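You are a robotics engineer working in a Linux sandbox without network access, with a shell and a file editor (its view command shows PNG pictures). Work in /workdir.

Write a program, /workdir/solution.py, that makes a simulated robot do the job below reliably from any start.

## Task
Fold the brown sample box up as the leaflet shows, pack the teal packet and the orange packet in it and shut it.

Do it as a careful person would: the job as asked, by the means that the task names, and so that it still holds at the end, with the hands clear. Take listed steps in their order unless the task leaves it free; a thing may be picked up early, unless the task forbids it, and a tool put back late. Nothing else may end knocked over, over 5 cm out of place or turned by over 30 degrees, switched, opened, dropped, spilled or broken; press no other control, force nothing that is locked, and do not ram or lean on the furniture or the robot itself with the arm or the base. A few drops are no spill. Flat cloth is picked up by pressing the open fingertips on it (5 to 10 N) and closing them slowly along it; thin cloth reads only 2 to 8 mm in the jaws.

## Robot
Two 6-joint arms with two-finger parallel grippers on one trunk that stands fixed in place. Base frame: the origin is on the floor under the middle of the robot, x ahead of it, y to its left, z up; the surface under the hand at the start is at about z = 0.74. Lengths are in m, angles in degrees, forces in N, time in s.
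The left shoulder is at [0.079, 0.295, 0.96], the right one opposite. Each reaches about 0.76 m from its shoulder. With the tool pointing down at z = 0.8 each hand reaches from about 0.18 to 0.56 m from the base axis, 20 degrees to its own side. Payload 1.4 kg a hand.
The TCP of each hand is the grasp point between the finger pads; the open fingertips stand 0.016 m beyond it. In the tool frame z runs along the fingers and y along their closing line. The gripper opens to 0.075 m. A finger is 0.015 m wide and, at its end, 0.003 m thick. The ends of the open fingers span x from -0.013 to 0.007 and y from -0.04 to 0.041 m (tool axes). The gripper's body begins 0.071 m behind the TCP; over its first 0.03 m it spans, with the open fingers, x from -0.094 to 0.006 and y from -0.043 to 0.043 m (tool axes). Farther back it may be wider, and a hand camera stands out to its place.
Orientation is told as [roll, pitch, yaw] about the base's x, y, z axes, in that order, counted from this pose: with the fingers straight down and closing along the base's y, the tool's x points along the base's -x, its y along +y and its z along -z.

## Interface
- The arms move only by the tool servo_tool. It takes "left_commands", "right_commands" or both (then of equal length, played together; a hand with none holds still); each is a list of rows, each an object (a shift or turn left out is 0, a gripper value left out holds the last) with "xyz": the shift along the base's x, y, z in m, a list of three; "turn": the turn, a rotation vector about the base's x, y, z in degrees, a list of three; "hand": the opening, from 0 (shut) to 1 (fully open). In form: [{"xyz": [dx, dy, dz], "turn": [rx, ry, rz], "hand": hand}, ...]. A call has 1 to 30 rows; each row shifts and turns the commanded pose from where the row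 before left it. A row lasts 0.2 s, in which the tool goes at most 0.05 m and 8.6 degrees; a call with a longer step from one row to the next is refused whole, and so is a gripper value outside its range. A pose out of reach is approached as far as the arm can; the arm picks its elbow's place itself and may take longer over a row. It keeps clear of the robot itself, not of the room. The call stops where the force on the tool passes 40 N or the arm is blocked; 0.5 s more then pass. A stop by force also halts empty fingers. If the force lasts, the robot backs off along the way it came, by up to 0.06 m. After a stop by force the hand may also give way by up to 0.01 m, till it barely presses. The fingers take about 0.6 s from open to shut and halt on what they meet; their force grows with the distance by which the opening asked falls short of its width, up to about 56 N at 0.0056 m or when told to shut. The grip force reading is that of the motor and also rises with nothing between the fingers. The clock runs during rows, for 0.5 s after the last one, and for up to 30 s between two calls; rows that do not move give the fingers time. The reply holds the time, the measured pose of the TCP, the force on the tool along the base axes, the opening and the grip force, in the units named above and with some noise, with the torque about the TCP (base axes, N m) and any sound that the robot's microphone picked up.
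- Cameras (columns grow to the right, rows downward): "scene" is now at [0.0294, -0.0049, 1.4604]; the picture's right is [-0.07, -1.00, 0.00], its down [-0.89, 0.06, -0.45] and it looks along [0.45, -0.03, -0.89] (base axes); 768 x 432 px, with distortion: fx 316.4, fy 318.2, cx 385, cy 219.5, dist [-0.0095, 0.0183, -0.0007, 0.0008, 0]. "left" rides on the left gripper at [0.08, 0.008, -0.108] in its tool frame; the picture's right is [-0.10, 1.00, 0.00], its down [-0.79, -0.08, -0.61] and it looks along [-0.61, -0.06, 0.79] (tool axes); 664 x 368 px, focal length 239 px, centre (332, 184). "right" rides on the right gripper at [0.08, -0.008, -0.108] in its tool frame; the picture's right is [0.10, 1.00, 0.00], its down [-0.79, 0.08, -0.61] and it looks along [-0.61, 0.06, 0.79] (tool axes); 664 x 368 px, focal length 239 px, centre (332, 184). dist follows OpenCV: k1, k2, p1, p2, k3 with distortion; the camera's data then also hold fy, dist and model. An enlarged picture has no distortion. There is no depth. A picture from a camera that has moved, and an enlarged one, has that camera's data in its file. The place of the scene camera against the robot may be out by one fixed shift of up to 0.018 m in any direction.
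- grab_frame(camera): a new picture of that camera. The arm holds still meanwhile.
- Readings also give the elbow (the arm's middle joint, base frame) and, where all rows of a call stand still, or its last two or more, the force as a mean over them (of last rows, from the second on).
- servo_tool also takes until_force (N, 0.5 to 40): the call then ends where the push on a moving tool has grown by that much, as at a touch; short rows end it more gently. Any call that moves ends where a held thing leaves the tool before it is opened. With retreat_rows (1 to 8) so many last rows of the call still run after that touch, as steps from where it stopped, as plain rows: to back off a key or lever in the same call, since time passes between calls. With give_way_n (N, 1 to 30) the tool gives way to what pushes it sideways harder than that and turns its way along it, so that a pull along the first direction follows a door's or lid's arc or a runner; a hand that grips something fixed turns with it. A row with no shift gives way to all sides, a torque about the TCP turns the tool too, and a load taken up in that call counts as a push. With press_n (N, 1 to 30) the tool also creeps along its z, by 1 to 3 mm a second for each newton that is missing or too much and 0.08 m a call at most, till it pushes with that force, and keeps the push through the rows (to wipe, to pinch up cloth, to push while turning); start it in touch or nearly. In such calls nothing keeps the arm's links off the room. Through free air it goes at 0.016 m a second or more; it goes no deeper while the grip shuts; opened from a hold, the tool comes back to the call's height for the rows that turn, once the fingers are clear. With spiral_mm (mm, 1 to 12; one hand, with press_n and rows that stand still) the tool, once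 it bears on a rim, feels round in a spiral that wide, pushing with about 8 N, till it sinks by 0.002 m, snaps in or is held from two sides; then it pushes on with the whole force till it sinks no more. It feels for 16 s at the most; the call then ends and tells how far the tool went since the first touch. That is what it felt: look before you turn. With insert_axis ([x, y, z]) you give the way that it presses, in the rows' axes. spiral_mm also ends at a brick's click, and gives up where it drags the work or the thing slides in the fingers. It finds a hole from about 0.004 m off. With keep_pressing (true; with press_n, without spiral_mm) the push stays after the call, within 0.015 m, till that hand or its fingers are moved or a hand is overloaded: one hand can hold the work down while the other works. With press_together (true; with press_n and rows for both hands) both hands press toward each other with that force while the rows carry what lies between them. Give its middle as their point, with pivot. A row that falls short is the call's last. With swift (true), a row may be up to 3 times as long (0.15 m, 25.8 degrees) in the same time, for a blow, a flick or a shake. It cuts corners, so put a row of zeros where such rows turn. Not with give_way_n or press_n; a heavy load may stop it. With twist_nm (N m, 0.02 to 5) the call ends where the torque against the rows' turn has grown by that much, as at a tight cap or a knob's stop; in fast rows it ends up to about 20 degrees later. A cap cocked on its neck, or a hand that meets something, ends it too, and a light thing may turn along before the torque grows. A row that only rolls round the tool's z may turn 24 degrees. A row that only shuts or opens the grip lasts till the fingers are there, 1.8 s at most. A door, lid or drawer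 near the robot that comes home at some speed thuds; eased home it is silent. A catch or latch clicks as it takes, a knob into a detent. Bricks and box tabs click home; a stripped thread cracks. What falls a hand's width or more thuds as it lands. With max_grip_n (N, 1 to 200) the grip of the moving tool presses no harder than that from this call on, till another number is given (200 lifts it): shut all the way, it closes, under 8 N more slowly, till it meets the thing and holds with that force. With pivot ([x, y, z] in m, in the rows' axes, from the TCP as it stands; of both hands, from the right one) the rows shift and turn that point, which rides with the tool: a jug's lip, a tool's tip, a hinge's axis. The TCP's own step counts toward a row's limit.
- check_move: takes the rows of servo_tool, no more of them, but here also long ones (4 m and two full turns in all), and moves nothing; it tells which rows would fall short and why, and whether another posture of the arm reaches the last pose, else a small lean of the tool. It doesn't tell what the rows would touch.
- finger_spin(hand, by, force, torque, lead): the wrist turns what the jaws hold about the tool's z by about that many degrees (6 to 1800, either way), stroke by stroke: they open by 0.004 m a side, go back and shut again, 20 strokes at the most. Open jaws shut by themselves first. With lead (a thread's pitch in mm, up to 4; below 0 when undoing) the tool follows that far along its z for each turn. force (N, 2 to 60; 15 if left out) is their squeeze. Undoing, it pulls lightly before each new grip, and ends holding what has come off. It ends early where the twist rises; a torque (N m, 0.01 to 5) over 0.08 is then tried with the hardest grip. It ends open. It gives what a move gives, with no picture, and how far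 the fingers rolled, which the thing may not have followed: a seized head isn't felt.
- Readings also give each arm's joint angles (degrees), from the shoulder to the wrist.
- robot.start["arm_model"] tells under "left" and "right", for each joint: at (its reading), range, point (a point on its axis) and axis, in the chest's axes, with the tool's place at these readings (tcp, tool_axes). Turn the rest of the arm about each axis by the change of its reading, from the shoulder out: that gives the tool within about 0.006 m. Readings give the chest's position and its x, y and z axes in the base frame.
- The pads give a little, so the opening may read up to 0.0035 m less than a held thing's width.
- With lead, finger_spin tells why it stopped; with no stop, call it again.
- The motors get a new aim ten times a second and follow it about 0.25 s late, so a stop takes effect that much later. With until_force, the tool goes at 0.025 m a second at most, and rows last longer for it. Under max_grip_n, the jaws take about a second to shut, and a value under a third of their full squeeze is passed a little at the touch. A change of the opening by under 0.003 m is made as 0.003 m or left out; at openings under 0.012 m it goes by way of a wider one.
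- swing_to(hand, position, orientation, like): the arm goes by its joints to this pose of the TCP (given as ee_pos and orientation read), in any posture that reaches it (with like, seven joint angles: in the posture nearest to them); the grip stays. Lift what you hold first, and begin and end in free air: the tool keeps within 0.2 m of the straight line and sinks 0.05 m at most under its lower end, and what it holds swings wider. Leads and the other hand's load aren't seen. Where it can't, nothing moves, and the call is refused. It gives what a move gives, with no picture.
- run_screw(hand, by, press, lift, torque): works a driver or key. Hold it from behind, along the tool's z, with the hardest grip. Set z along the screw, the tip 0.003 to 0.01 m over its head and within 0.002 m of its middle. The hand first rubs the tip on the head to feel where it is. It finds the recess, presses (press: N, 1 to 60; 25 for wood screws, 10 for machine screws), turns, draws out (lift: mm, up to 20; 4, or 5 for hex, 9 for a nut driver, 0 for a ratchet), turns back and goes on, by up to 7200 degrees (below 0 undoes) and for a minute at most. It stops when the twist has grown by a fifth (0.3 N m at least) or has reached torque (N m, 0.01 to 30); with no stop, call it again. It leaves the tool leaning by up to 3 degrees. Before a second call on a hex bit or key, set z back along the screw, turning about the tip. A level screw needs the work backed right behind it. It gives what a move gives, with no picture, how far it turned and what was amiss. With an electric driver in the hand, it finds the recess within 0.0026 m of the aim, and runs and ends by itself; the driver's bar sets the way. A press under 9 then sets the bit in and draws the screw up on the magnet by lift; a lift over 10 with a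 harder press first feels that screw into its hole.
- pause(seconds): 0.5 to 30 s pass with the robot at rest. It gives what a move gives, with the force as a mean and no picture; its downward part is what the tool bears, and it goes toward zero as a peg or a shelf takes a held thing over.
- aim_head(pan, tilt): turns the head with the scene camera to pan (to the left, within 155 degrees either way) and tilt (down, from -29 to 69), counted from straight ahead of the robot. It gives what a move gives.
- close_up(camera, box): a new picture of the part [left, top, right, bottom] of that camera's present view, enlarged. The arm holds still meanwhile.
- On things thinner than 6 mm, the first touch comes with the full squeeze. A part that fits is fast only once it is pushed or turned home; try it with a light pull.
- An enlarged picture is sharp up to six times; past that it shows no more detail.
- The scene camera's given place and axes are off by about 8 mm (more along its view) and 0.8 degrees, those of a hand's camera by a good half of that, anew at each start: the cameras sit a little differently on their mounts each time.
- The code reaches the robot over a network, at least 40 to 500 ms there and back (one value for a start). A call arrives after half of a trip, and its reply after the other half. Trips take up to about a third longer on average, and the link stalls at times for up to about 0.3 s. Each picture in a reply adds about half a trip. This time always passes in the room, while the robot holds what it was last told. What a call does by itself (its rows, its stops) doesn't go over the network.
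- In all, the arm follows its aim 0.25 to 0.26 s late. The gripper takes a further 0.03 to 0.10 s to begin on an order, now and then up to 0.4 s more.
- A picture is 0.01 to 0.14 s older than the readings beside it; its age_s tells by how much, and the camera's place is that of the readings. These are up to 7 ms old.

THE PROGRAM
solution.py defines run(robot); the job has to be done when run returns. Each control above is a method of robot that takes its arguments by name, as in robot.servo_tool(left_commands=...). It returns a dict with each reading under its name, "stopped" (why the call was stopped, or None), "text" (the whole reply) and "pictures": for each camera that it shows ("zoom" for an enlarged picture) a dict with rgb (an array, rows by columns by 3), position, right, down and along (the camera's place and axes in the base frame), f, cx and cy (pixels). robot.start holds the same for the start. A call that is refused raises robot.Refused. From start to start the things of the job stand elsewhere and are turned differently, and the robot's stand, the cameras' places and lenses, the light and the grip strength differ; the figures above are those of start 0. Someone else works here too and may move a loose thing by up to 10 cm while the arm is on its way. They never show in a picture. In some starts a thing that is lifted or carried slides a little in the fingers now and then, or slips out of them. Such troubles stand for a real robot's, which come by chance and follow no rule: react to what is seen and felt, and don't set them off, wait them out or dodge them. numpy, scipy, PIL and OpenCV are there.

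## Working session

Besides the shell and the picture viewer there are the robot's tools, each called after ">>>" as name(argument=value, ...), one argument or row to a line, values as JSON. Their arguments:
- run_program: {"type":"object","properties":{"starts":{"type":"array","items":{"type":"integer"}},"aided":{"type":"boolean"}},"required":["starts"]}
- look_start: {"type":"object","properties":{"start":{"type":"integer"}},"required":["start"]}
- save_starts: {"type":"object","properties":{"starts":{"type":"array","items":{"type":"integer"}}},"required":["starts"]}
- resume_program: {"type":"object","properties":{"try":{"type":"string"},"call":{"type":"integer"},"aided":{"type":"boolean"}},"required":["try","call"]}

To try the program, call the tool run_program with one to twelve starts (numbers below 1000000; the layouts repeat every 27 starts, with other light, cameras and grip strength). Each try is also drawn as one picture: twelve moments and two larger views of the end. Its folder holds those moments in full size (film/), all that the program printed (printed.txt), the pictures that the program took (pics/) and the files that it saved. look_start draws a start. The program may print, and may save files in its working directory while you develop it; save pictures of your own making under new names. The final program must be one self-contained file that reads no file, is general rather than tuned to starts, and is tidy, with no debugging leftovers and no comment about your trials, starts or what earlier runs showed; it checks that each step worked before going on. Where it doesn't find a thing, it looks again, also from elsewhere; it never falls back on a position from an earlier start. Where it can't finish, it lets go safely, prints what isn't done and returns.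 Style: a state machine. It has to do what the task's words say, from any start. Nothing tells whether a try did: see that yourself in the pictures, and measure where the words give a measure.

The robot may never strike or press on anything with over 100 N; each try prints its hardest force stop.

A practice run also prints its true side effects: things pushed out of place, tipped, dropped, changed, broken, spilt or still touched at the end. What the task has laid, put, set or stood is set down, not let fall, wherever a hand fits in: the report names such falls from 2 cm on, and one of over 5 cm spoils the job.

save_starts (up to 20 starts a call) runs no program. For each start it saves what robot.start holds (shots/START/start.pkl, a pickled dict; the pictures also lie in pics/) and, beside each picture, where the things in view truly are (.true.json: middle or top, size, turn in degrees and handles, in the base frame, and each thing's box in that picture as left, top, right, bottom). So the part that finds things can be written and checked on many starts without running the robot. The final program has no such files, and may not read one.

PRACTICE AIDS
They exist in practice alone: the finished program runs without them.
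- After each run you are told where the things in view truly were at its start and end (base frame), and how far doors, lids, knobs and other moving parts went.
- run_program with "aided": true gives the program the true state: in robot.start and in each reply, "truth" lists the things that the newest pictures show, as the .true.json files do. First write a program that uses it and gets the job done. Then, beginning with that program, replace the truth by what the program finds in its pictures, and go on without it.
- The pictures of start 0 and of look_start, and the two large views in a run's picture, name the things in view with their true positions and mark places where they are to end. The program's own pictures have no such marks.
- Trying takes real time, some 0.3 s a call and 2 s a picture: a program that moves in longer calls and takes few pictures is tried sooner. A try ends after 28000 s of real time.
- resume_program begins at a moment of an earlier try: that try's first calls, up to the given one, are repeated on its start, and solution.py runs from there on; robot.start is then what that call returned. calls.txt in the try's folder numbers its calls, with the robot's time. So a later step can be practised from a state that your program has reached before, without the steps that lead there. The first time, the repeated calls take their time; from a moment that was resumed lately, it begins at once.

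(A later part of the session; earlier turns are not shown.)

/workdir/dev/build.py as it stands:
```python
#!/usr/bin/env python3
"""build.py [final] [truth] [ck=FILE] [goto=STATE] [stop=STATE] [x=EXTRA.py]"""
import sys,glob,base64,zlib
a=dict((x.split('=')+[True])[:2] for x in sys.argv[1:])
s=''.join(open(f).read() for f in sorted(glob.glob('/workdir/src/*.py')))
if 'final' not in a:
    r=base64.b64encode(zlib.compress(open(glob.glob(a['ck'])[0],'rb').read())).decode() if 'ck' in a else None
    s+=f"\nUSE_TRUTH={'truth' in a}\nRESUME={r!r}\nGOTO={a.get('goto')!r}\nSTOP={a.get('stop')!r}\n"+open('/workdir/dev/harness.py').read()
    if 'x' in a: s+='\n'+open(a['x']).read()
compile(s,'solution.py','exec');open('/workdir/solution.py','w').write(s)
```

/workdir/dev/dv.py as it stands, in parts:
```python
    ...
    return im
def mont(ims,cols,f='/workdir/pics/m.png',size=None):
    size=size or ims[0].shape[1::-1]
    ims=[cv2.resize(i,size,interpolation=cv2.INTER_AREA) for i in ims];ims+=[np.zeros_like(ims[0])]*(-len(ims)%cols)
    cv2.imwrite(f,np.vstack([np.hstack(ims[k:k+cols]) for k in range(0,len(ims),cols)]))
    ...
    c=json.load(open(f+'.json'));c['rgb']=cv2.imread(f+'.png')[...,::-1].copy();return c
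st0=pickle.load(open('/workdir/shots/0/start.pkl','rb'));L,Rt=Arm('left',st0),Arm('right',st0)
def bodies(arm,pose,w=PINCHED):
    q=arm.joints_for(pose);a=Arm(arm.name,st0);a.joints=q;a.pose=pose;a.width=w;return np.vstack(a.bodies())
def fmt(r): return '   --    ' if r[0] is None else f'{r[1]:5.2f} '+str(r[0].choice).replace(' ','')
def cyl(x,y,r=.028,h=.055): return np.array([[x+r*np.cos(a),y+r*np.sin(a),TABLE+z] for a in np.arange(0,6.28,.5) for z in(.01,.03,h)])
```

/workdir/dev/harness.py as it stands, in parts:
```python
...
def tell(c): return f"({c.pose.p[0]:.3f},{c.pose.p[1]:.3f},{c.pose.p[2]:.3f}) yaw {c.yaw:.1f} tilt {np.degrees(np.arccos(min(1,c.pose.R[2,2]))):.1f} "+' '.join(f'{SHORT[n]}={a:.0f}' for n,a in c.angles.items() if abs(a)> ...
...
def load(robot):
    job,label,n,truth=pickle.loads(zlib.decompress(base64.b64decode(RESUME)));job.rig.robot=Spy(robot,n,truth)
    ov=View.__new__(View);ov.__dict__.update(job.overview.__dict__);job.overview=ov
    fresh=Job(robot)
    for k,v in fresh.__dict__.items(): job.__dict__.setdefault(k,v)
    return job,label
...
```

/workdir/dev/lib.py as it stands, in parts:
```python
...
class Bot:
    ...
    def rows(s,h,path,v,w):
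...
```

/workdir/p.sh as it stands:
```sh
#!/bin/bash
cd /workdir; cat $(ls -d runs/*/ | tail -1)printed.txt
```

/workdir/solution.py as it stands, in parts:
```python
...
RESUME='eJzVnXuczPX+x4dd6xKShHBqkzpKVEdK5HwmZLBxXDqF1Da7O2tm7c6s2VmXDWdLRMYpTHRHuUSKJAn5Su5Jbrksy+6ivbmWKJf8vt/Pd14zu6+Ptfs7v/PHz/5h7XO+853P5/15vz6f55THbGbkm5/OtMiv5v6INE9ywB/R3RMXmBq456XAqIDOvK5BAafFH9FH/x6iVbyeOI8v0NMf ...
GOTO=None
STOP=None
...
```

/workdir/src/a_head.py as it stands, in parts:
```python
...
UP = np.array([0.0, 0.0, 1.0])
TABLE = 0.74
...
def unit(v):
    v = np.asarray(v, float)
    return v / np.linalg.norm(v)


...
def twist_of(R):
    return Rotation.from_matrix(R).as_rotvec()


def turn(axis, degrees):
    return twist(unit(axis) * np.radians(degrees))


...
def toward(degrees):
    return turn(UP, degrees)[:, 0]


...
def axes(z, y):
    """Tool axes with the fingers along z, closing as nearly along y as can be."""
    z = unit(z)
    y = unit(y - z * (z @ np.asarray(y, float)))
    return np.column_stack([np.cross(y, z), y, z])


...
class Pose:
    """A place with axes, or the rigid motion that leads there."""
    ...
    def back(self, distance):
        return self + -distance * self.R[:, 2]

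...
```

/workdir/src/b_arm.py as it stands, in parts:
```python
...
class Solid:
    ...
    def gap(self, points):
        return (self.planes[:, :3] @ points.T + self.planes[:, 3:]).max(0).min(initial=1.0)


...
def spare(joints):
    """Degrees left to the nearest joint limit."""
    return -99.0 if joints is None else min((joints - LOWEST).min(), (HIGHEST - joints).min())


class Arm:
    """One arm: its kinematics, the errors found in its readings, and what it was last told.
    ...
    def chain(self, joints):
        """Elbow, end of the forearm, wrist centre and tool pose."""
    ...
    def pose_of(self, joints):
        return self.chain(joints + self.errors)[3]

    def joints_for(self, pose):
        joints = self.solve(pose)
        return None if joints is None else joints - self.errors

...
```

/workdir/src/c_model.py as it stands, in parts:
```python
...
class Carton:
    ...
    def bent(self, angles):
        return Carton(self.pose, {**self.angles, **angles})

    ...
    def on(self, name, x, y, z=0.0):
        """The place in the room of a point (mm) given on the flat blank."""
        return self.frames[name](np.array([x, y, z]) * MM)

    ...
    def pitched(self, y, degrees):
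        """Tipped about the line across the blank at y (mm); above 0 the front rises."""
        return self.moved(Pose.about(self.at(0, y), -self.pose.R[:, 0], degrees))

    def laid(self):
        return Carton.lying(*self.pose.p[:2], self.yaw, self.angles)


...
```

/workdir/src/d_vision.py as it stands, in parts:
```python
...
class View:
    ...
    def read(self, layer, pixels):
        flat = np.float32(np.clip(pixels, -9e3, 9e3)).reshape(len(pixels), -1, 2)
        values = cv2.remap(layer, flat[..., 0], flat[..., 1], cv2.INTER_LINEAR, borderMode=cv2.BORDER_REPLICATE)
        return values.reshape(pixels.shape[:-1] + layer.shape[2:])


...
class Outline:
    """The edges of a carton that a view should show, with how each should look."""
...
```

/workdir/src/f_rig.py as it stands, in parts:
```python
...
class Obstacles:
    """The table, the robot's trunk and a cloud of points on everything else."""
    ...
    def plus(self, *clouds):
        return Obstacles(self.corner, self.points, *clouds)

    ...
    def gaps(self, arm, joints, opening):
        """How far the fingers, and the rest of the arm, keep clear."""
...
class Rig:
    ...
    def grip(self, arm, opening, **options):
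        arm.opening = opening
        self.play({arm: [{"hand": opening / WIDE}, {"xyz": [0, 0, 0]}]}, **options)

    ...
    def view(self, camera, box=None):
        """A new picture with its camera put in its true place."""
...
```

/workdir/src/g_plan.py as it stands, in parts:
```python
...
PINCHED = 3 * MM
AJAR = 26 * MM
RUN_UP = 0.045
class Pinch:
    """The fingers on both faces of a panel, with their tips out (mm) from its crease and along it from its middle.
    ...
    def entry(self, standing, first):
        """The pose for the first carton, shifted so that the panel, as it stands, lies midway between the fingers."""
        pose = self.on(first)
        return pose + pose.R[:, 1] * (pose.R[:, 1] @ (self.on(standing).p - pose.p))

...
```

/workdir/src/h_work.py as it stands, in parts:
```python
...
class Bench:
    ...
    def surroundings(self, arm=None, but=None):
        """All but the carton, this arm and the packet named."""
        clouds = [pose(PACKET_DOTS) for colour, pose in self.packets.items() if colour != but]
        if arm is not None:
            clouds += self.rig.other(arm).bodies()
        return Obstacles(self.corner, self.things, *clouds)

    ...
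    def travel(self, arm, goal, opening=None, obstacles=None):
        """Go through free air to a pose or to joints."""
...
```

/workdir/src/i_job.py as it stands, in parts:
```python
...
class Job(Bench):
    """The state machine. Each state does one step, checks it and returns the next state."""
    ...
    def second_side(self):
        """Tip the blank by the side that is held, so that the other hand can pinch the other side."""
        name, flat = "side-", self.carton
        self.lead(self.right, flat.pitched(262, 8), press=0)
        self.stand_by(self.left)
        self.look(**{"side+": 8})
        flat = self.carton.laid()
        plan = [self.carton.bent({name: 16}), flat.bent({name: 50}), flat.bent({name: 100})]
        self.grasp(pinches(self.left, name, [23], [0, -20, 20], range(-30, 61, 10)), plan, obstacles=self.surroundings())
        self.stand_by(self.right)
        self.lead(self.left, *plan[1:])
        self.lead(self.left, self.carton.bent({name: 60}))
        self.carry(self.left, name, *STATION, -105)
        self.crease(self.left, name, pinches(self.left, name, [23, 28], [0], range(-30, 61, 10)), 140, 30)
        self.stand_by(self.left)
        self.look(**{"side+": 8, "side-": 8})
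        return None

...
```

View /workdir/runs/002_start0/pics/004_zoom.png

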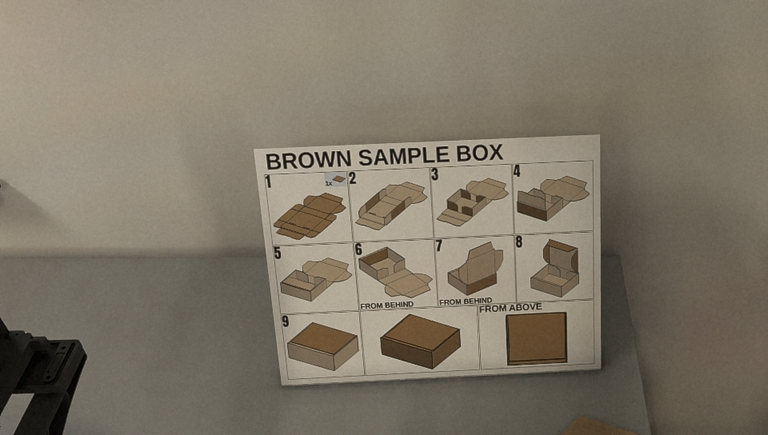

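View /workdir/runs/027_start0/film/11_244s.png

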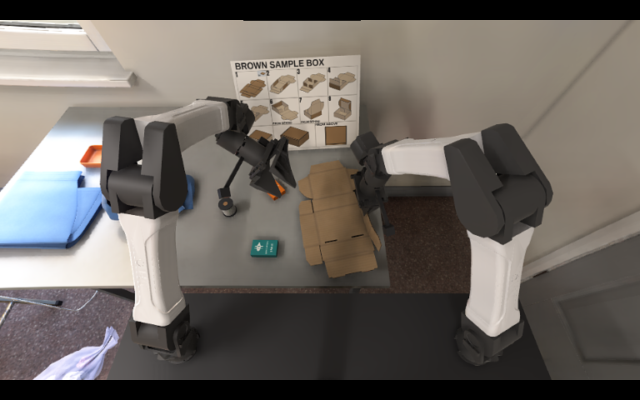

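```bash
cd /workdir && cat > dev/off.py <<'EOF'
"""offline: whole program + harness, with checkpoints"""
import glob,pickle,sys,json,time
for f in sorted(glob.glob('/workdir/src/*.py')): exec(compile(open(f).read(),f,'exec'))
USE_TRUTH=True;RESUME=GOTO=STOP=None
exec(compile(open('/workdir/dev/harness.py').read(),'harness','exec'))
st0=pickle.load(open('/workdir/shots/0/start.pkl','rb'));L,Rt=Arm('left',st0),Arm('right',st0)
def ck(f): return pickle.load(open(glob.glob('/workdir/runs/'+f+'*')[0],'rb'))[0]
def obs(f): return pickle.load(open(glob.glob('/workdir/runs/'+f+'*')[0],'rb'))
def draw(carton,view,col=(0,255,0),im=None,k=1):
    if im is None: im=cv2.resize(view.rgb[...,::-1].copy(),None,fx=k,fy=k)
    o=Outline(carton,view)
    for p,n,t,a,b,fr in zip(o.pixels,o.normal,o.tangent,o.inner,o.outer,o.free):
        for d in {a,b}:
            q=(p+n*d+.5)*k-.5
            cv2.line(im,tuple(np.int32((q-t*1.5)*16)),tuple(np.int32((q+t*1.5)*16)),col if fr else (255,255,0),1,cv2.LINE_AA,4)
    return im
def mont(ims,cols,f='/workdir/pics/m.png',size=None):
    size=size or ims[0].shape[1::-1]
    ims=[cv2.resize(i,size,interpolation=cv2.INTER_AREA) for i in ims];ims+=[np.zeros_like(ims[0])]*(-len(ims)%cols)
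    cv2.imwrite(f,np.vstack([np.hstack(ims[k:k+cols]) for k in range(0,len(ims),cols)]))
def posed(arm,pose,w=PINCHED):
    a=Arm(arm.name,st0);a.joints=a.wanted=a.joints_for(pose);a.pose=pose;a.width=a.opening=w;return a
def bodies(arm,pose,w=PINCHED): return np.vstack(posed(arm,pose,w).bodies())
def fmt(r): return '   --    ' if r[0] is None else f'{r[1]:5.2f} '+str(r[0].choice).replace(' ','')
def cyl(x,y,r=.028,h=.055): return np.array([[x+r*np.cos(a),y+r*np.sin(a),TABLE+z] for a in np.arange(0,6.28,.5) for z in(.01,.03,h)])
EOF
cat > /tmp/t.py <<'EOF'
exec(open('/workdir/dev/off.py').read())
job=ck('027_start0/ck_0096');v,pred,a,k,t,fr=obs('027_start0/obs_0101')
print(tell(t));print(t.on('side-',-118,0),t.on('side-',-71,0))
job.carton=t;flat=t.laid();name='side-'
O=job.surroundings()
print(len(job.things),job.packets.keys(),[p.p for p in job.packets.values()])
for a0 in (16,22,30):
  for lean in range(-30,61,15):
    for flip in(1,-1):
      p=Pinch(job.left,name,23,0,lean,flip)
      e=p.entry(t,t.bent({name:a0}))
      out=[]
      for pose,op in((e,AJAR),(e.back(RUN_UP),AJAR),(p.on(flat.bent({name:50})),PINCHED),(p.on(flat.bent({name:100})),PINCHED)):
        q=job.left.joints_for(pose)
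        out.append('   far  ' if q is None else f'sp{spare(q):4.0f} g{np.array(O.gaps(job.left,q,op))*1e3}')
      print(a0,lean,flip,*out)
EOF
python3 /tmp/t.py
```

```text
(0.388,-0.046,0.769) yaw -79.6 tilt 9.0 s+=82 fe+=-11 be+=-11 s-=1 fe-=1 f=1 b=2 l=2
[0.367 0.07  0.762] [0.375 0.023 0.764]
1188 dict_keys(['teal', 'orange']) [array([0.316, 0.177, 0.749]), array([0.53 , 0.172, 0.749])]
16 -30 1 sp -15 g[-18.892 -14.308] sp  -4 g[-14.034 -21.682] sp -46 g[13.545 24.639] sp -15 g[19.922 61.147]
16 -30 -1 sp  -6 g[-38.275 -33.431] sp -27 g[-33.417 -28.572] sp  33 g[14.311 13.192]    far  
16 -15 1 sp -16 g[-14.343 -13.898] sp -61 g[-12.143  -8.887] sp -28 g[14.839 37.105] sp  -8 g[21.585 95.327]
16 -15 -1 sp   8 g[-30.634 -25.79 ] sp   7 g[-23.346 -20.758] sp  46 g[15.235 30.571] sp   2 g[22.095 75.483]
16 0 1 sp  -7 g[-10.403 -14.662] sp   3 g[-12.945 -10.039] sp -13 g[16.226 38.231] sp  -3 g[ 23.369 102.362]
16 0 -1 sp  20 g[-22.493 -17.648] sp  15 g[-13.272  -8.428] sp  55 g[16.226 38.231] sp  23 g[ 23.369 102.362]
16 15 1 sp -25 g[ -7.342 -13.373] sp -31 g[-10.615  -6.615] sp  -3 g[15.235 37.217] sp   1 g[22.095 75.483]
16 15 -1 sp  -3 g[-14.406 -14.518] sp  -3 g[-13.826  -9.899] sp  41 g[14.839 38.231] sp  39 g[21.585 95.327]
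16 30 1 sp -30 g[-5.369 -1.949] sp -44 g[-10.028   3.003] sp   4 g[14.311 13.192] sp   4 g[20.907 44.597]
16 30 -1 sp -19 g[ -6.925 -14.432] sp -27 g[-11.109  -6.207] sp  31 g[13.545 35.712] sp  53 g[19.922 61.147]
16 45 1 sp -26 g[-9.326 -4.482] sp -38 g[  2.138 -30.036] sp   8 g[ -8.134 -12.313] sp   4 g[12.938 11.809]
16 45 -1 sp -29 g[-11.159 -12.211] sp -43 g[-8.593 -2.766] sp  25 g[12.435  6.942] sp  44 g[18.495 24.161]
16 60 1 sp -15 g[-16.043 -11.199] sp -20 g[ -3.599 -45.994] sp   9 g[-33.381 -37.559] sp   1 g[-19.518 -20.647]
16 60 -1 sp -31 g[-10.42   -9.723] sp -43 g[ -3.739 -13.707] sp  11 g[ 11.583 -22.049] sp  31 g[ 17.399 -13.109]
22 -30 1 sp -32 g[-11.32  -10.386] sp -18 g[ -2.558 -11.512] sp -46 g[13.545 24.639] sp -15 g[19.922 61.147]
22 -30 -1 sp  10 g[-35.059 -30.349] sp -10 g[-26.298 -21.587] sp  33 g[14.311 13.192]    far  
22 -15 1 sp -28 g[-7.677 -6.619] sp -59 g[-1.713  3.799] sp -28 g[14.839 37.105] sp  -8 g[21.585 95.327]
22 -15 -1 sp  13 g[-24.416 -19.705] sp  13 g[-12.775 -16.037] sp  46 g[15.235 30.571] sp   2 g[22.095 75.483]
22 0 1 sp   4 g[-1.499 -9.417] sp  -8 g[-3.363  1.001] sp -13 g[16.226 38.231] sp  -3 g[ 23.369 102.362]
22 0 -1 sp  24 g[-13.589  -8.878] sp  19 g[0.139 1.001] sp  55 g[16.226 38.231] sp  23 g[ 23.369 102.362]
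22 15 1 sp -12 g[ 1.494 -8.226] sp -16 g[-1.211  3.019] sp  -3 g[15.235 37.217] sp   1 g[22.095 75.483]
22 15 -1 sp  11 g[-3.315 -9.223] sp  15 g[-2.398  2.295] sp  41 g[14.839 38.231] sp  39 g[21.585 95.327]
22 30 1 sp -21 g[-0.346 -4.056] sp -34 g[-0.178  5.475] sp   4 g[14.311 13.192] sp   4 g[20.907 44.597]
22 30 -1 sp  -8 g[-5.189 -7.658] sp -14 g[-0.178  4.494] sp  31 g[13.545 35.712] sp  53 g[19.922 61.147]
22 45 1 sp -19 g[-9.223 -4.513] sp -30 g[  6.22 -28.35] sp   8 g[ -8.134 -12.313] sp   4 g[12.938 11.809]
22 45 -1 sp -20 g[-9.491 -4.954] sp -33 g[1.511 6.461] sp  25 g[12.435  6.942] sp  44 g[18.495 24.161]
22 60 1 sp  -9 g[-18.952 -14.242] sp -13 g[ -3.656 -45.455] sp   9 g[-33.381 -37.559] sp   1 g[-19.518 -20.647]
22 60 -1 sp -24 g[-5.52  -1.977] sp -35 g[  6.078 -11.76 ] sp  11 g[ 11.583 -22.049] sp  31 g[ 17.399 -13.109]
30 -30 1 sp -46 g[-0.168 -8.697] sp -33 g[13.587 -2.825] sp -46 g[13.545 24.639] sp -15 g[19.922 61.147]
30 -30 -1 sp  19 g[-29.483 -25.03 ] sp   1 g[-15.727 -12.228] sp  33 g[14.311 13.192]    far  
30 -15 1 sp -35 g[-1.908  3.782] sp -55 g[13.746 17.432] sp -28 g[14.839 37.105] sp  -8 g[21.585 95.327]
30 -15 -1 sp  20 g[-14.971 -10.519] sp  20 g[2.24  6.693] sp  46 g[15.235 30.571] sp   2 g[22.095 75.483]
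30 0 1 sp  -5 g[-4.429  1.934] sp -17 g[11.229 16.201] sp -13 g[16.226 38.231] sp  -3 g[ 23.369 102.362]
30 0 -1 sp  29 g[-0.698  3.755] sp  26 g[11.229 16.201] sp  55 g[16.226 38.231] sp  23 g[ 23.369 102.362]
30 15 1 sp   6 g[-1.368  1.368] sp   4 g[11.127 15.761] sp  -3 g[15.235 37.217] sp   1 g[22.095 75.483]
30 15 -1 sp  30 g[-4.532  1.368] sp  30 g[11.127 15.761] sp  41 g[14.839 38.231] sp  39 g[21.585 95.327]
30 30 1 sp  -7 g[3.611 5.054] sp -16 g[12.964  9.737] sp   4 g[14.311 13.192] sp   4 g[20.907 44.597]
30 30 -1 sp   8 g[-2.306  2.999] sp   6 g[12.964 16.602] sp  31 g[13.545 35.712] sp  53 g[19.922 61.147]
30 45 1 sp  -8 g[-7.673 -3.221] sp -16 g[ 10.533 -25.743] sp   8 g[ -8.134 -12.313] sp   4 g[12.938 11.809]
30 45 -1 sp  -7 g[0.955 4.596] sp -16 g[14.477 13.034] sp  25 g[12.435  6.942] sp  44 g[18.495 24.161]
30 60 1 sp  -2 g[-21.312 -16.86 ] sp  -3 g[ -2.757 -44.506] sp   9 g[-33.381 -37.559] sp   1 g[-19.518 -20.647]
30 60 -1 sp -14 g[4.31  4.628] sp -22 g[18.815 -8.779] sp  11 g[ 11.583 -22.049] sp  31 g[ 17.399 -13.109]
```

```bash
cd /workdir && python3 - <<'EOF'
import re
s=open('src/i_job.py').read()
s=s.replace("flat.pitched(262, 8)","flat.pitched(262, 15)").replace("self.carton.bent({name: 16})","self.carton.bent({name: 18})")
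open('src/i_job.py','w').write(s)
EOF
python3 dev/build.py truth 'ck=runs/027_start0/ck_0096*'
```

```text
(no output)
```

>>> resume_program(
  try="027_start0",
  call=96,
  aided=true,
)

```text
start 0: the program ran to its end; ended at 337 s after 38 calls; force stops 0; side effects: sample box left side is still touched; picture: runs/028_start0/film.png
truly, at the start (base frame, m): brown sample box middle [0.386, -0.034, 0.741], turned -114.0 degrees; teal packet middle [0.317, 0.179, 0.749], turned -1.0 degrees; brown sample box inside top [0.388, -0.035, 0.743], turned -114.0 degrees; orange packet middle [0.532, 0.175, 0.749], turned -48.0 degrees; brown sample box right side middle [0.348, -0.122, 0.741], turned to -0.0 degrees (shut 90.0, open 0.0); brown sample box right front ear middle [0.268, -0.086, 0.741], turned to -0.0 degrees (shut 90.0, open 0.0); spool of white cord middle [0.45, 0.31, 0.763], turned 180.0 degrees; brown sample box front wall middle [0.308, 0.0, 0.741], turned to -0.0 degrees (shut 90.0, open 0.0); brown sample box wall top middle [0.283, 0.011, 0.741], turned to -0.0 degrees (shut 90.0, open 0.0); brown sample box right back ear middle [0.426, -0.156, 0.741], turned to 0.0 degrees (shut 90.0, open 0.0); brown sample box inner wall middle [0.258, 0.022, 0.741], turned to 0.0 degrees (shut 90.0, open 0.0); brown sample box left front ear middle [0.345, 0.088, 0.741], turned to -0.0 degrees (shut 90.0, open 0.0); brown sample box back wall middle [0.465, -0.069, 0.741], turned to -0.0 degrees (shut 90.0, open 0.0); brown sample box left side middle [0.425, 0.053, 0.741], turned to -0.0 degrees (shut 90.0, open 0.0); brown sample box left back ear middle [0.503, 0.019, 0.741], turned to 0.0 degrees (shut 90.0, open 0.0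); brown sample box right lid wing middle [0.507, -0.18, 0.741], turned to 0.0 degrees (shut 90.0, open 0.0)
truly, at the end (base frame, m): brown sample box middle [0.398, -0.05, 0.741], turned -103.0 degrees; teal packet middle [0.317, 0.179, 0.749], turned -1.0 degrees; brown sample box inside top [0.4, -0.051, 0.743], turned -103.0 degrees; orange packet middle [0.532, 0.175, 0.749], turned -48.0 degrees; brown sample box left side middle [0.412, 0.009, 0.763], turned to 114.7 degrees (shut 90.0, open 0.0); brown sample box left front ear middle [0.327, 0.03, 0.764], turned to -1.3 degrees (shut 90.0, open 0.0); brown sample box front wall middle [0.315, -0.03, 0.742], turned to 0.0 degrees (shut 90.0, open 0.0); brown sample box left back ear middle [0.495, -0.01, 0.764], turned to -1.3 degrees (shut 90.0, open 0.0); brown sample box back wall middle [0.482, -0.07, 0.741], turned to 0.0 degrees (shut 90.0, open 0.0); brown sample box wall top middle [0.288, -0.024, 0.742], turned to -0.0 degrees (shut 90.0, open 0.0); brown sample box right side middle [0.381, -0.124, 0.765], turned to 81.0 degrees (shut 90.0, open 0.0); brown sample box inner wall middle [0.262, -0.018, 0.742], turned to 0.0 degrees (shut 90.0, open 0.0); brown sample box right front ear middle [0.295, -0.109, 0.764], turned to -11.1 degrees (shut 90.0, open 0.0); brown sample box right back ear middle [0.463, -0.147, 0.765], turned to -8.2 degrees (shut 90.0, open 0.0); brown sample box lid middle [0.56, -0.089, 0.742], turned to -0.0 degrees (shut 90.0, open 0.0); brown sample box left lid wing middle [0.582, -0.007, 0.742], turned to 0.5 degrees (shut 90.0, open 0.0)
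truly, parts that move: brown sample box right side turns from 90 (shut) to 0 (open) degrees: -0 at the start, -0 to 146.7 on the way, 81 at the end; brown sample box right front ear turns from 90 (shut) to 0 (open) degrees: -0 at the start, -24 to -0 on the way, -11.1 at the end; brown sample box front wall turns from 90 (shut) to 0 (open) degrees: -0 at the start, -0 to 1.1 on the way, 0 at the end; brown sample box wall top turns from 90 (shut) to 0 (open) degrees: -0 at the start, -0 to -0 on the way, -0 at the end; brown sample box right back ear turns from 90 (shut) to 0 (open) degrees: 0 at the start, -24.4 to 0.2 on the way, -8.2 at the end; brown sample box inner wall turns from 90 (shut) to 0 (open) degrees: 0 at the start, 0 to 0 on the way, 0 at the end; brown sample box left front ear turns from 90 (shut) to 0 (open) degrees: -0 at the start, -3.2 to 1 on the way, -1.3 at the end; brown sample box back wall turns from 90 (shut) to 0 (open) degrees: -0 at the start, -0.6 to 5.9 on the way, 0 at the end
 [101] look: expected (0.389,-0.048,0.809) yaw -80.0 tilt 15.0 s+=86 
        truth    (0.395,-0.045,0.800) yaw -78.9 tilt 15.9 s+=81 fe+=-11 be+=-11 s-=1 fe-=1 f=1 b=2 l=2
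 [101 t=243] grasp left side- 0.77 (23, -20, 10, -1) | T (0.395,-0.045,0.800) yaw -78.9 tilt 15.9 s+=81 fe+=-11 be+=-11 s-=1 fe-=1 f=1 b=2 l=2
 [120 t=283] grasp left side- 1.28 (28, 0, 30, -1) | T (0.380,-0.052,0.741) yaw -104.5 tilt 0.0 s+=81 fe+=-11 be+=-8 s-=49 fe-=1 f=1
 [133 t=334] overbent | T (0.397,-0.054,0.741) yaw -102.8 tilt 0.0 s+=81 fe+=-11 be+=-8 s-=137 fe-=-3 be-=-3
   !! 134 servo_tool None ['left hand out of reach, approached as far as the arm can: row 10 (row 10: the arm would meet the other arm; short by 0.003 m and 3.0 degrees)']
Traceback (most recent call last):
  File "solution.py", line 1469, in run
    state=state()
  File "solution.py", line 1359, in second_side
    self.crease(self.left, name, pinches(self.left, name, [23, 28], [0], range(-30, 61, 10)), 140, 30)
    ~~~~~~~~~~~^^^^^^^^^^^^^^^^^^^^^^^^^^^^^^^^^^^^^^^^^^^^^^^^^^^^^^^^^^^^^^^^^^^^^^^^^^^^^^^^^^^^^^^
  File "solution.py", line 1338, in crease
    self.lead(arm, bent.bent({name: rest}))
    ~~~~~~~~~^^^^^^^^^^^^^^^^^^^^^^^^^^^^^^
  File "solution.py", line 1198, in lead
    self.rig.follow(arm, [self.held[arm].on(carton) + -press * UP for carton in states], pace)
    ~~~~~~~~~~~~~~~^^^^^^^^^^^^^^^^^^^^^^^^^^^^^^^^^^^^^^^^^^^^^^^^^^^^^^^^^^^^^^^^^^^^^^^^^^^
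  File "solution.py", line 901, in follow
    self.drive({arm: path}, pace)
    ~~~~~~~~~~^^^^^^^^^^^^^^^^^^^
  File "solution.py", line 893, in drive
    self.play(rows)
    ~~~~~~~~~^^^^^^
  File "solution.py", line 873, in play
    raise Trouble(f"a move was cut short ({reply['stopped'] or 'out of reach'})")
sol.Trouble: a move was cut short (out of reach)
     l err [0. 0. 0.] [0. 0. 0.] w 0.0018 F [0.1, -4.1, 4.7]
     r err [ 4.5 -1.6  0.4] [-0.  -0.5 -0.1] w 0.0749 F [0.8, -0.7, -0.5]
```

```bash
cd /workdir && ./p.sh
```

```text
 [101] look: expected (0.389,-0.048,0.809) yaw -80.0 tilt 15.0 s+=86 
        truth    (0.395,-0.045,0.800) yaw -78.9 tilt 15.9 s+=81 fe+=-11 be+=-11 s-=1 fe-=1 f=1 b=2 l=2
 [101 t=243] grasp left side- 0.77 (23, -20, 10, -1) | T (0.395,-0.045,0.800) yaw -78.9 tilt 15.9 s+=81 fe+=-11 be+=-11 s-=1 fe-=1 f=1 b=2 l=2
 [120 t=283] grasp left side- 1.28 (28, 0, 30, -1) | T (0.380,-0.052,0.741) yaw -104.5 tilt 0.0 s+=81 fe+=-11 be+=-8 s-=49 fe-=1 f=1
 [133 t=334] overbent | T (0.397,-0.054,0.741) yaw -102.8 tilt 0.0 s+=81 fe+=-11 be+=-8 s-=137 fe-=-3 be-=-3
   !! 134 servo_tool None ['left hand out of reach, approached as far as the arm can: row 10 (row 10: the arm would meet the other arm; short by 0.003 m and 3.0 degrees)']
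Traceback (most recent call last):
  File "solution.py", line 1469, in run
    state=state()
  File "solution.py", line 1359, in second_side
    self.crease(self.left, name, pinches(self.left, name, [23, 28], [0], range(-30, 61, 10)), 140, 30)
    ~~~~~~~~~~~^^^^^^^^^^^^^^^^^^^^^^^^^^^^^^^^^^^^^^^^^^^^^^^^^^^^^^^^^^^^^^^^^^^^^^^^^^^^^^^^^^^^^^^
  File "solution.py", line 1338, in crease
    self.lead(arm, bent.bent({name: rest}))
    ~~~~~~~~~^^^^^^^^^^^^^^^^^^^^^^^^^^^^^^
  File "solution.py", line 1198, in lead
    self.rig.follow(arm, [self.held[arm].on(carton) + -press * UP for carton in states], pace)
    ~~~~~~~~~~~~~~~^^^^^^^^^^^^^^^^^^^^^^^^^^^^^^^^^^^^^^^^^^^^^^^^^^^^^^^^^^^^^^^^^^^^^^^^^^^
  File "solution.py", line 901, in follow
    self.drive({arm: path}, pace)
    ~~~~~~~~~~^^^^^^^^^^^^^^^^^^^
  File "solution.py", line 893, in drive
    self.play(rows)
    ~~~~~~~~~^^^^^^
  File "solution.py", line 873, in play
    raise Trouble(f"a move was cut short ({reply['stopped'] or 'out of reach'})")
sol.Trouble: a move was cut short (out of reach)
     l err [0. 0. 0.] [0. 0. 0.] w 0.0018 F [0.1, -4.1, 4.7]
     r err [ 4.5 -1.6  0.4] [-0.  -0.5 -0.1] w 0.0749 F [0.8, -0.7, -0.5]
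```

View /workdir/runs/028_start0/film.png

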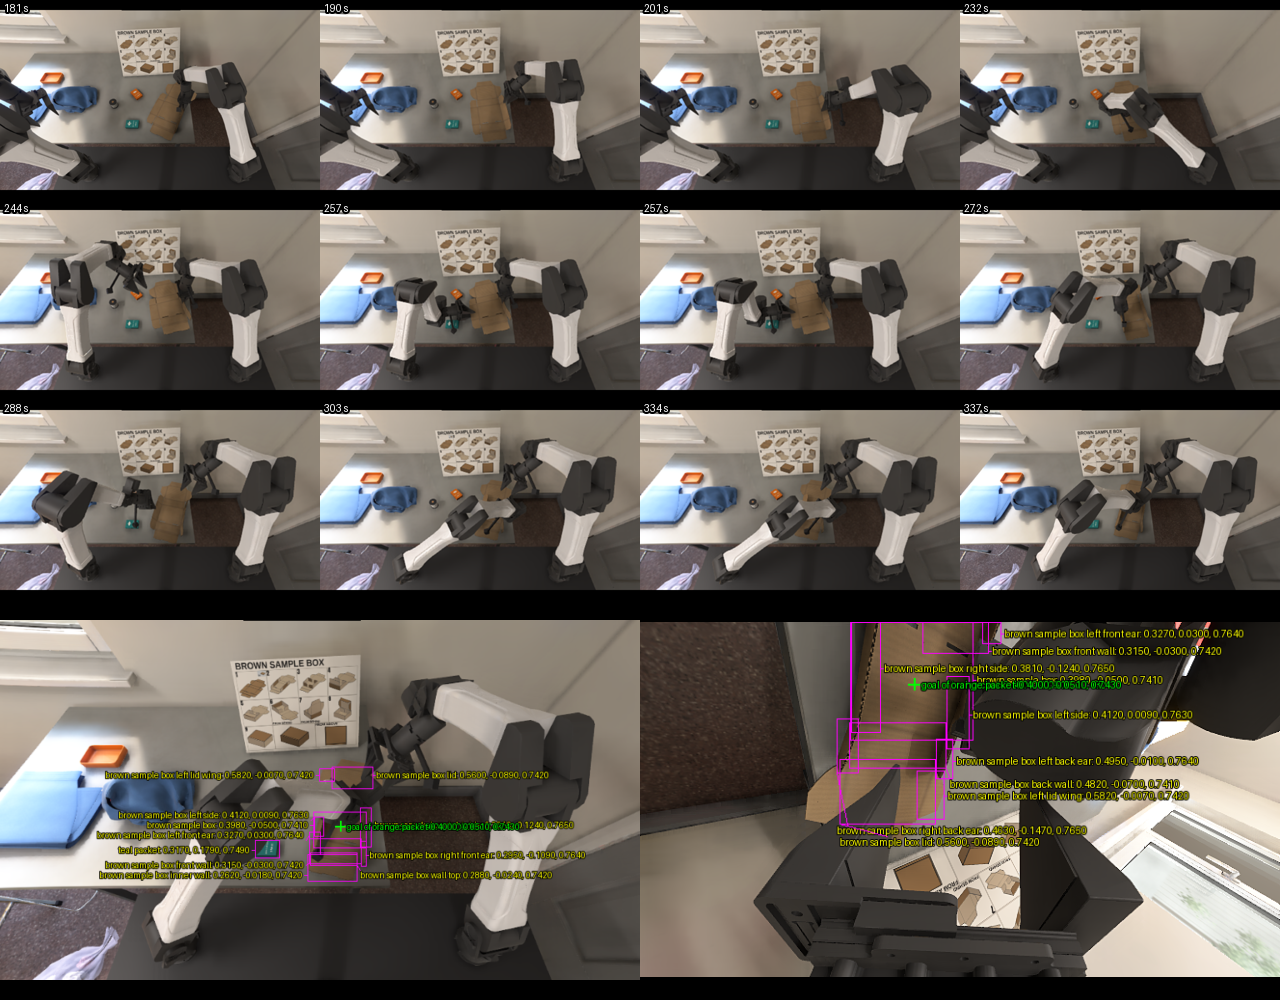

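```bash
cd /workdir && tail -5 runs/028_start0/calls.txt | cut -c1-400
```

```text
130 295.8 s servo_tool
131 297.2 s servo_tool
132 303.1 s servo_tool
133 333.9 s pause
134 336.8 s servo_tool
```

```bash
cd /workdir && cat > dev/x.py <<'EOF'
import re
def exp(self):
    rig=self.rig;rng=np.random.default_rng(1);out=[]
    O=Obstacles((0,-1),np.zeros((0,3)));spy=rig.robot
    def rnd(arm,p,tilt):
        for _ in range(3000):
            R=axes(turn(toward(rng.uniform(0,360)),rng.uniform(0,tilt))@-UP,toward(rng.uniform(0,360)))
            P=Pose(p,R)
            if spare(arm.joints_for(P))>10: return P
    for k in range(8):
        P=rnd(self.right,np.array([.38,-.06,.87])+rng.normal(0,.01,3),45)
        self.travel(self.right,P,[0,0.075,0.026][k%3])
        if k%2==0: rig.grip(self.left,[0,.075][k//2%2])
        Ob=O.plus(*self.right.bodies());n=0
        while n<30:
            Q=rnd(self.left,P.p+rng.normal(0,.03,3)*[1,1,.5],60)
            d=unit(rng.normal([0,1,0],[.7,.3,.2]))
            s=next((s for s in np.arange(.25,0,-.005) if spare(self.left.joints_for(Q+d*s))<6 or Ob.gap(self.left,self.left.joints_for(Q+d*s),self.left.width)<0),0)
            if s>.14 or spare(self.left.joints_for(Q+d*s))<6: continue
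            Ps=[Q+d*(s+.1-.004*i) for i in range(27)]
            prev=self.left.aim;rows=[]
            for q in Ps:
                r=self.left.chain(self.left.joints_for(q))[3]
                rows.append({'xyz':(r.p-prev.p).tolist(),'turn':np.degrees(twist_of(r.R@prev.R.T)).tolist()});prev=r
            t=spy.robot.check_move(left_commands=rows)['text']
            if len(out)<2: print(t)
            out.append((self.right.joints,self.right.width,[self.left.joints_for(q) for q in Ps],self.left.width,t));n+=1
    pickle.dump(out,open('gaps.pkl','wb'))
Job.exp=exp
EOF
python3 dev/build.py truth 'ck=runs/024_start0/ck_0048*' goto=exp x=dev/x.py
```

```text
(no output)
```

>>> resume_program(
  try="024_start0",
  call=48,
)

```text
start 0: the program ran to its end; ended at 244 s after 253 calls; force stops 0; side effects: none; picture: runs/029_start0/film.png
truly, at the start (base frame, m): brown sample box middle [0.386, -0.034, 0.741], turned -114.0 degrees; teal packet middle [0.317, 0.179, 0.749], turned -1.0 degrees; brown sample box inside top [0.388, -0.035, 0.743], turned -114.0 degrees; orange packet middle [0.532, 0.175, 0.749], turned -48.0 degrees; brown sample box right side middle [0.348, -0.122, 0.741], turned to -0.0 degrees (shut 90.0, open 0.0); brown sample box right front ear middle [0.268, -0.086, 0.741], turned to -0.0 degrees (shut 90.0, open 0.0); spool of white cord middle [0.45, 0.31, 0.763], turned 180.0 degrees; brown sample box front wall middle [0.308, 0.0, 0.741], turned to -0.0 degrees (shut 90.0, open 0.0); brown sample box wall top middle [0.283, 0.011, 0.741], turned to -0.0 degrees (shut 90.0, open 0.0); brown sample box right back ear middle [0.426, -0.156, 0.741], turned to 0.0 degrees (shut 90.0, open 0.0); brown sample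 box inner wall middle [0.258, 0.022, 0.741], turned to 0.0 degrees (shut 90.0, open 0.0); brown sample box left front ear middle [0.345, 0.088, 0.741], turned to -0.0 degrees (shut 90.0, open 0.0); brown sample box back wall middle [0.465, -0.069, 0.741], turned to -0.0 degrees (shut 90.0, open 0.0); brown sample box left side middle [0.425, 0.053, 0.741], turned to -0.0 degrees (shut 90.0, open 0.0); brown sample box left back ear middle [0.503, 0.019, 0.741], turned to 0.0 degrees (shut 90.0, open 0.0); brown sample box right lid wing middle [0.507, -0.18, 0.741], turned to 0.0 degrees (shut 90.0, open 0.0)
truly, at the end (base frame, m): brown sample box middle [0.386, -0.034, 0.741], turned -114.0 degrees; teal packet middle [0.317, 0.179, 0.749], turned -1.0 degrees; brown sample box inside top [0.388, -0.035, 0.743], turned -114.0 degrees; orange packet middle [0.532, 0.175, 0.749], turned -48.0 degrees; brown sample box right side middle [0.348, -0.122, 0.741], turned to -0.0 degrees (shut 90.0, open 0.0); brown sample box front wall middle [0.308, 0.0, 0.741], turned to -0.0 degrees (shut 90.0, open 0.0); brown sample box back wall middle [0.465, -0.069, 0.741], turned to -0.0 degrees (shut 90.0, open 0.0); brown sample box right back ear middle [0.426, -0.156, 0.741], turned to 0.0 degrees (shut 90.0, open 0.0); brown sample box right front ear middle [0.268, -0.086, 0.741], turned to -0.0 degrees (shut 90.0, open 0.0); brown sample box wall top middle [0.283, 0.011, 0.741], turned to -0.0 degrees (shut 90.0, open 0.0); brown sample box left side middle [0.425, 0.053, 0.741], turned to -0.0 degrees (shut 90.0, open 0.0); brown sample box inner wall middle [0.258, 0.022, 0.741], turned to 0.0 degrees (shut 90.0, open 0.0); brown sample box left back ear middle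 [0.503, 0.019, 0.741], turned to 0.0 degrees (shut 90.0, open 0.0); brown sample box left front ear middle [0.345, 0.088, 0.741], turned to -0.0 degrees (shut 90.0, open 0.0); brown sample box lid middle [0.539, -0.101, 0.741], turned to -0.0 degrees (shut 90.0, open 0.0); brown sample box right lid wing middle [0.507, -0.18, 0.741], turned to 0.0 degrees (shut 90.0, open 0.0)
truly, parts that move: brown sample box right side turns from 90 (shut) to 0 (open) degrees: -0 at the start, -0 to -0 on the way, -0 at the end; brown sample box right front ear turns from 90 (shut) to 0 (open) degrees: -0 at the start, -0 to -0 on the way, -0 at the end; brown sample box front wall turns from 90 (shut) to 0 (open) degrees: -0 at the start, -0 to -0 on the way, -0 at the end; brown sample box wall top turns from 90 (shut) to 0 (open) degrees: -0 at the start, -0 to -0 on the way, -0 at the end; brown sample box right back ear turns from 90 (shut) to 0 (open) degrees: 0 at the start, 0 to 0 on the way, 0 at the end; brown sample box inner wall turns from 90 (shut) to 0 (open) degrees: 0 at the start, 0 to 0 on the way, 0 at the end; brown sample box left front ear turns from 90 (shut) to 0 (open) degrees: -0 at the start, -0 to -0 on the way, -0 at the end; brown sample box back wall turns from 90 (shut) to 0 (open) degrees: -0 at the start, -0 to -0 on the way, -0 at the end
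left hand would fall short: row 23, 24, 25, 26, 27 (row 23: the arm would meet the other arm; short by 0.005 m and 0.0 degrees; no clear posture reaches the last pose from here; it does with the tool turned by [-9.0, -12.0, 2.0] degrees about the base axes)
left hand would fall short: row 1, 2, 3, 4, 5, 6, 7, 8, 9, 10, 11, 12, 13, 14, 15, 16, 17, 18, 19, 20, 21, 22, 23, 24, 25, 26, 27 (row 1: the arm would meet the other arm; short by 0.042 m and 15.0 degrees; no clear posture reaches the last pose from here; it does with the tool turned by [2.0, -15.0, 0.0] degrees about the base axes)
=== 61 t=234 end
```

```bash
cd /workdir && cat > /tmp/t.py <<'EOF'
exec(open('/workdir/dev/off.py').read())
import re
from scipy.spatial import cKDTree
D=pickle.load(open('runs/029_start0/gaps.pkl','rb'))
def at(arm,q,w):
    a=Arm(arm.name,st0);a.joints=q;a.pose=a.pose_of(q);a.width=w;return a
lab=['f1','f1','f2','f2','b0','b1','b2','cam','mnt']+['fa%d'%i for i in range(8)]
res=[]
for qr,wr,ql,wl,t in D:
    m=re.search(r'row (\d+): ([^;]*); short by ([\d.]+) m and ([\d.]+)',t)
    if not m: k=27;why='ok'
    else: k=int(m[1])-1;why=m[2]
    if k==0 or 'ok'!=why and 'other arm' not in why: continue
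    q=ql[k-1] if why!='ok' else ql[-1]
    A,B=at(L,q,wl).bodies(),at(Rt,qr,wr).bodies()
    G=np.array([[cKDTree(a).query(b)[0].min() for b in B] for a in A])
    i,j=np.unravel_index(G.argmin(),G.shape)
    res.append((G.min(),lab[i],lab[j],why=='ok',wl,wr))
from collections import defaultdict
g=defaultdict(list)
for r in res: g[tuple(sorted(r[1:3]))].append(('%.0f'%(r[0]*1e3))+('ok' if r[3] else ''))
for k in sorted(g): print(k,sorted(g[k],key=lambda s:float(s.rstrip('ok'))))
print(len(res))
EOF
python3 /tmp/t.py
```

```text
('b0', 'b0') ['2', '2ok', '3ok', '3', '3ok', '3ok', '3ok', '4', '4', '5ok', '5', '5ok', '8', '10', '10', '11', '11', '17', '17', '61']
('b0', 'b1') ['1', '2ok', '2ok', '2ok', '2', '3ok', '4', '4ok', '9', '24', '38']
('b0', 'b2') ['8', '57']
('b0', 'cam') ['1ok', '2ok', '2ok', '2ok', '2ok', '3ok', '3ok', '4ok', '4ok', '4ok', '4ok', '4ok', '5ok', '5ok', '5ok', '6ok', '7ok', '7ok', '7ok']
('b0', 'f1') ['1ok', '1ok', '3ok', '4']
('b0', 'f2') ['1ok', '1ok', '1ok', '2', '2ok', '2ok', '2ok', '3ok', '3', '3ok', '3', '3ok', '3', '3ok', '3ok', '3', '3ok', '3ok', '3ok', '3ok', '3ok', '3ok', '3ok', '4ok', '4ok', '4ok', '4ok', '4ok', '5', '5ok', '5', '5ok', '5ok', '5ok', '11', '15', '19']
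('b0', 'fa7') ['28', '38']
('b0', 'mnt') ['3ok', '3ok', '4', '4', '4', '4ok', '7ok']
('b1', 'b1') ['3ok']
('b1', 'cam') ['1ok', '2ok', '2ok', '3ok', '3ok', '3ok', '4ok']
('b1', 'f2') ['2ok', '2', '2ok', '3ok', '4ok', '24', '30', '36', '40']
('b2', 'cam') ['1ok', '3', '3ok', '4ok', '5ok', '9', '15', '25', '41']
('cam', 'cam') ['2ok', '2ok', '5ok', '6ok', '12ok']
('cam', 'f2') ['2ok', '2ok', '3ok', '3ok', '3ok', '3ok', '3ok', '3ok', '4ok', '4ok', '4', '4ok', '5ok', '5ok', '6ok', '7ok', '9ok']
('cam', 'fa7') ['1ok']
('cam', 'mnt') ['3ok', '4', '8ok', '9ok', '9ok']
('f1', 'f1') ['1ok', '1ok', '2ok', '2ok', '2ok', '3ok', '3ok', '3ok', '3ok', '4ok', '4ok', '4ok', '4ok', '4ok', '5ok', '9ok', '13ok']
('f1', 'f2') ['1ok', '1ok', '1ok', '1ok', '2ok', '2ok', '2ok', '2ok', '3ok', '3ok', '3ok', '4ok', '4ok', '4ok', '4ok', '4ok', '5ok', '5ok', '6ok', '8ok', '8', '23']
('f2', 'f2') ['2ok', '2ok', '2ok', '3ok', '3ok', '3ok', '3ok', '4ok', '4ok', '4ok', '4ok', '4ok', '5ok', '5ok', '6', '12', '13', '13', '16', '22', '23', '45']
('f2', 'fa7') ['26']
('f2', 'mnt') ['1ok', '2ok', '3', '3ok', '3ok', '3ok', '5ok', '5ok']
226
```

```bash
cd /workdir && cat > /tmp/t.py <<'EOF'
exec(open('/workdir/dev/off.py').read())
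import re
from scipy.spatial import cKDTree
from scipy.spatial.distance import cdist
D=pickle.load(open('runs/029_start0/gaps.pkl','rb'))
def spine(arm,q):
    e,end,c,P=arm.chain(q)
    return np.vstack([np.linspace(e,end,9),np.linspace(end,c,4)[1:],P(np.array([[-.044,0,-.14],[-.044,0,-.115],[-.044,0,-.09]]))])
def at(arm,q,w):
    a=Arm(arm.name,st0);a.joints=q;a.pose=a.pose_of(q);a.width=w;return a
rows=[]
for qr,wr,ql,wl,t in D:
    m=re.search(r'row (\d+): ([^;]*); short by ([\d.]+) m and ([\d.]+)',t)
    if not m: k=27;why='ok'
    else: k=int(m[1])-1;why=m[2]
    if k==0 or 'ok'!=why and 'other arm' not in why: continue
    q=ql[min(k,26)]
    A,B=at(L,q,wl).bodies(),at(Rt,qr,wr).bodies()
    sa,sb=spine(L,q),spine(Rt,qr)
    HA,HB=np.vstack(A[:9]),np.vstack(B[:9])
    g=cKDTree(np.vstack(A)).query(np.vstack(B))[0].min()
    d1=np.minimum(cdist(sa,HB).min(1),cdist(sb,HA).min(1))
    d2=cdist(sa,sb)
    rows.append((why=='ok',g,d1,d2))
print('min dist spine pt -> other hand, among ok:',(np.min([r[2] for r in rows if r[0]],0)*1e3).round())
print('min spine-spine ok',(np.min([np.minimum(r[3].min(0),r[3].min(1)) for r in rows if r[0]],0)*1e3).round())
for r in sorted(rows,key=lambda r:-r[1]):
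    if not r[0] and r[1]>.007:
        i,j=np.unravel_index(r[3].argmin(),r[3].shape)
        print('%.0f'%(r[1]*1e3),(r[2][6:]*1e3).round().astype(int),'ss %.0f'%(r[3].min()*1e3),i,j)
EOF
python3 /tmp/t.py
```

```text
min dist spine pt -> other hand, among ok: [122. 104.  93.  91.  97.  99.  87.  76.  69.  52.  36.  20.  21.  17.  20.]
min spine-spine ok [111.  88.  73.  70.  80. 100. 100.  81.  70.  91. 109. 103.  95.  90.  85.]
57 [161 138 116 111 111 103 101 105 110] ss 147 11 11
53 [154 126  99  96  95  92  94 101 105] ss 144 14 11
42 [182 157 127 113 103  95  92  96  85] ss 154 14 13
39 [152 138 128 109  92  79  71  73  82] ss 180 14 14
36 [176 147 118 102  89  74  78  88  88] ss 120 14 11
36 [191 161 131 113  95  78  77  84  89] ss 134 14 12
34 [177 148 119 105  96  90  86  89  95] ss 153 14 12
32 [189 159 128 109  90  73  73  80  80] ss 131 14 12
26 [140 112  84  75  72  67  68  77  75] ss 115 14 11
25 [158 128  98  82  70  60  60  71  87] ss 126 11 14
23 [144 116  88  74  67  61  73  88  75] ss 116 14 11
22 [169 137 106  91  80  76  77  86  84] ss 168 14 14
22 [177 151 121 102  84  68  62  65  73] ss 183 14 14
21 [182 150 119 102  86  74  69  73  77] ss 125 14 12
21 [175 145 114 100  89  79  72  75  79] ss 128 14 12
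21 [120 112 103  88  78  69  65  63  71] ss 132 12 14
18 [116 109 103  97  85  77  76  73  63] ss 119 14 13
17 [112 103 102 102  95  84  74  72  79] ss 143 7 10
15 [134 124 104 102  95  85  78  72  65] ss 118 13 14
15 [152 129 100  95  86  75  72  70  59] ss 118 13 14
12 [148 125 104  88  77  70  69  72  72] ss 140 14 13
12 [146 125 105  87  73  65  66  72  81] ss 127 12 11
11 [168 136 105  87  70  54  53  63  79] ss 179 14 14
11 [119 110 101  91  86  84  74  70  68] ss 128 14 13
9 [162 140 118 104  87  76  75  75  65] ss 125 13 14
9 [143 122  94  91  85  75  68  66  59] ss 122 13 14
8 [127 105  90  77  69  61  52  53  62] ss 107 12 14
8 [176 150 126 110  96  84  74  64  54] ss 119 14 14
```

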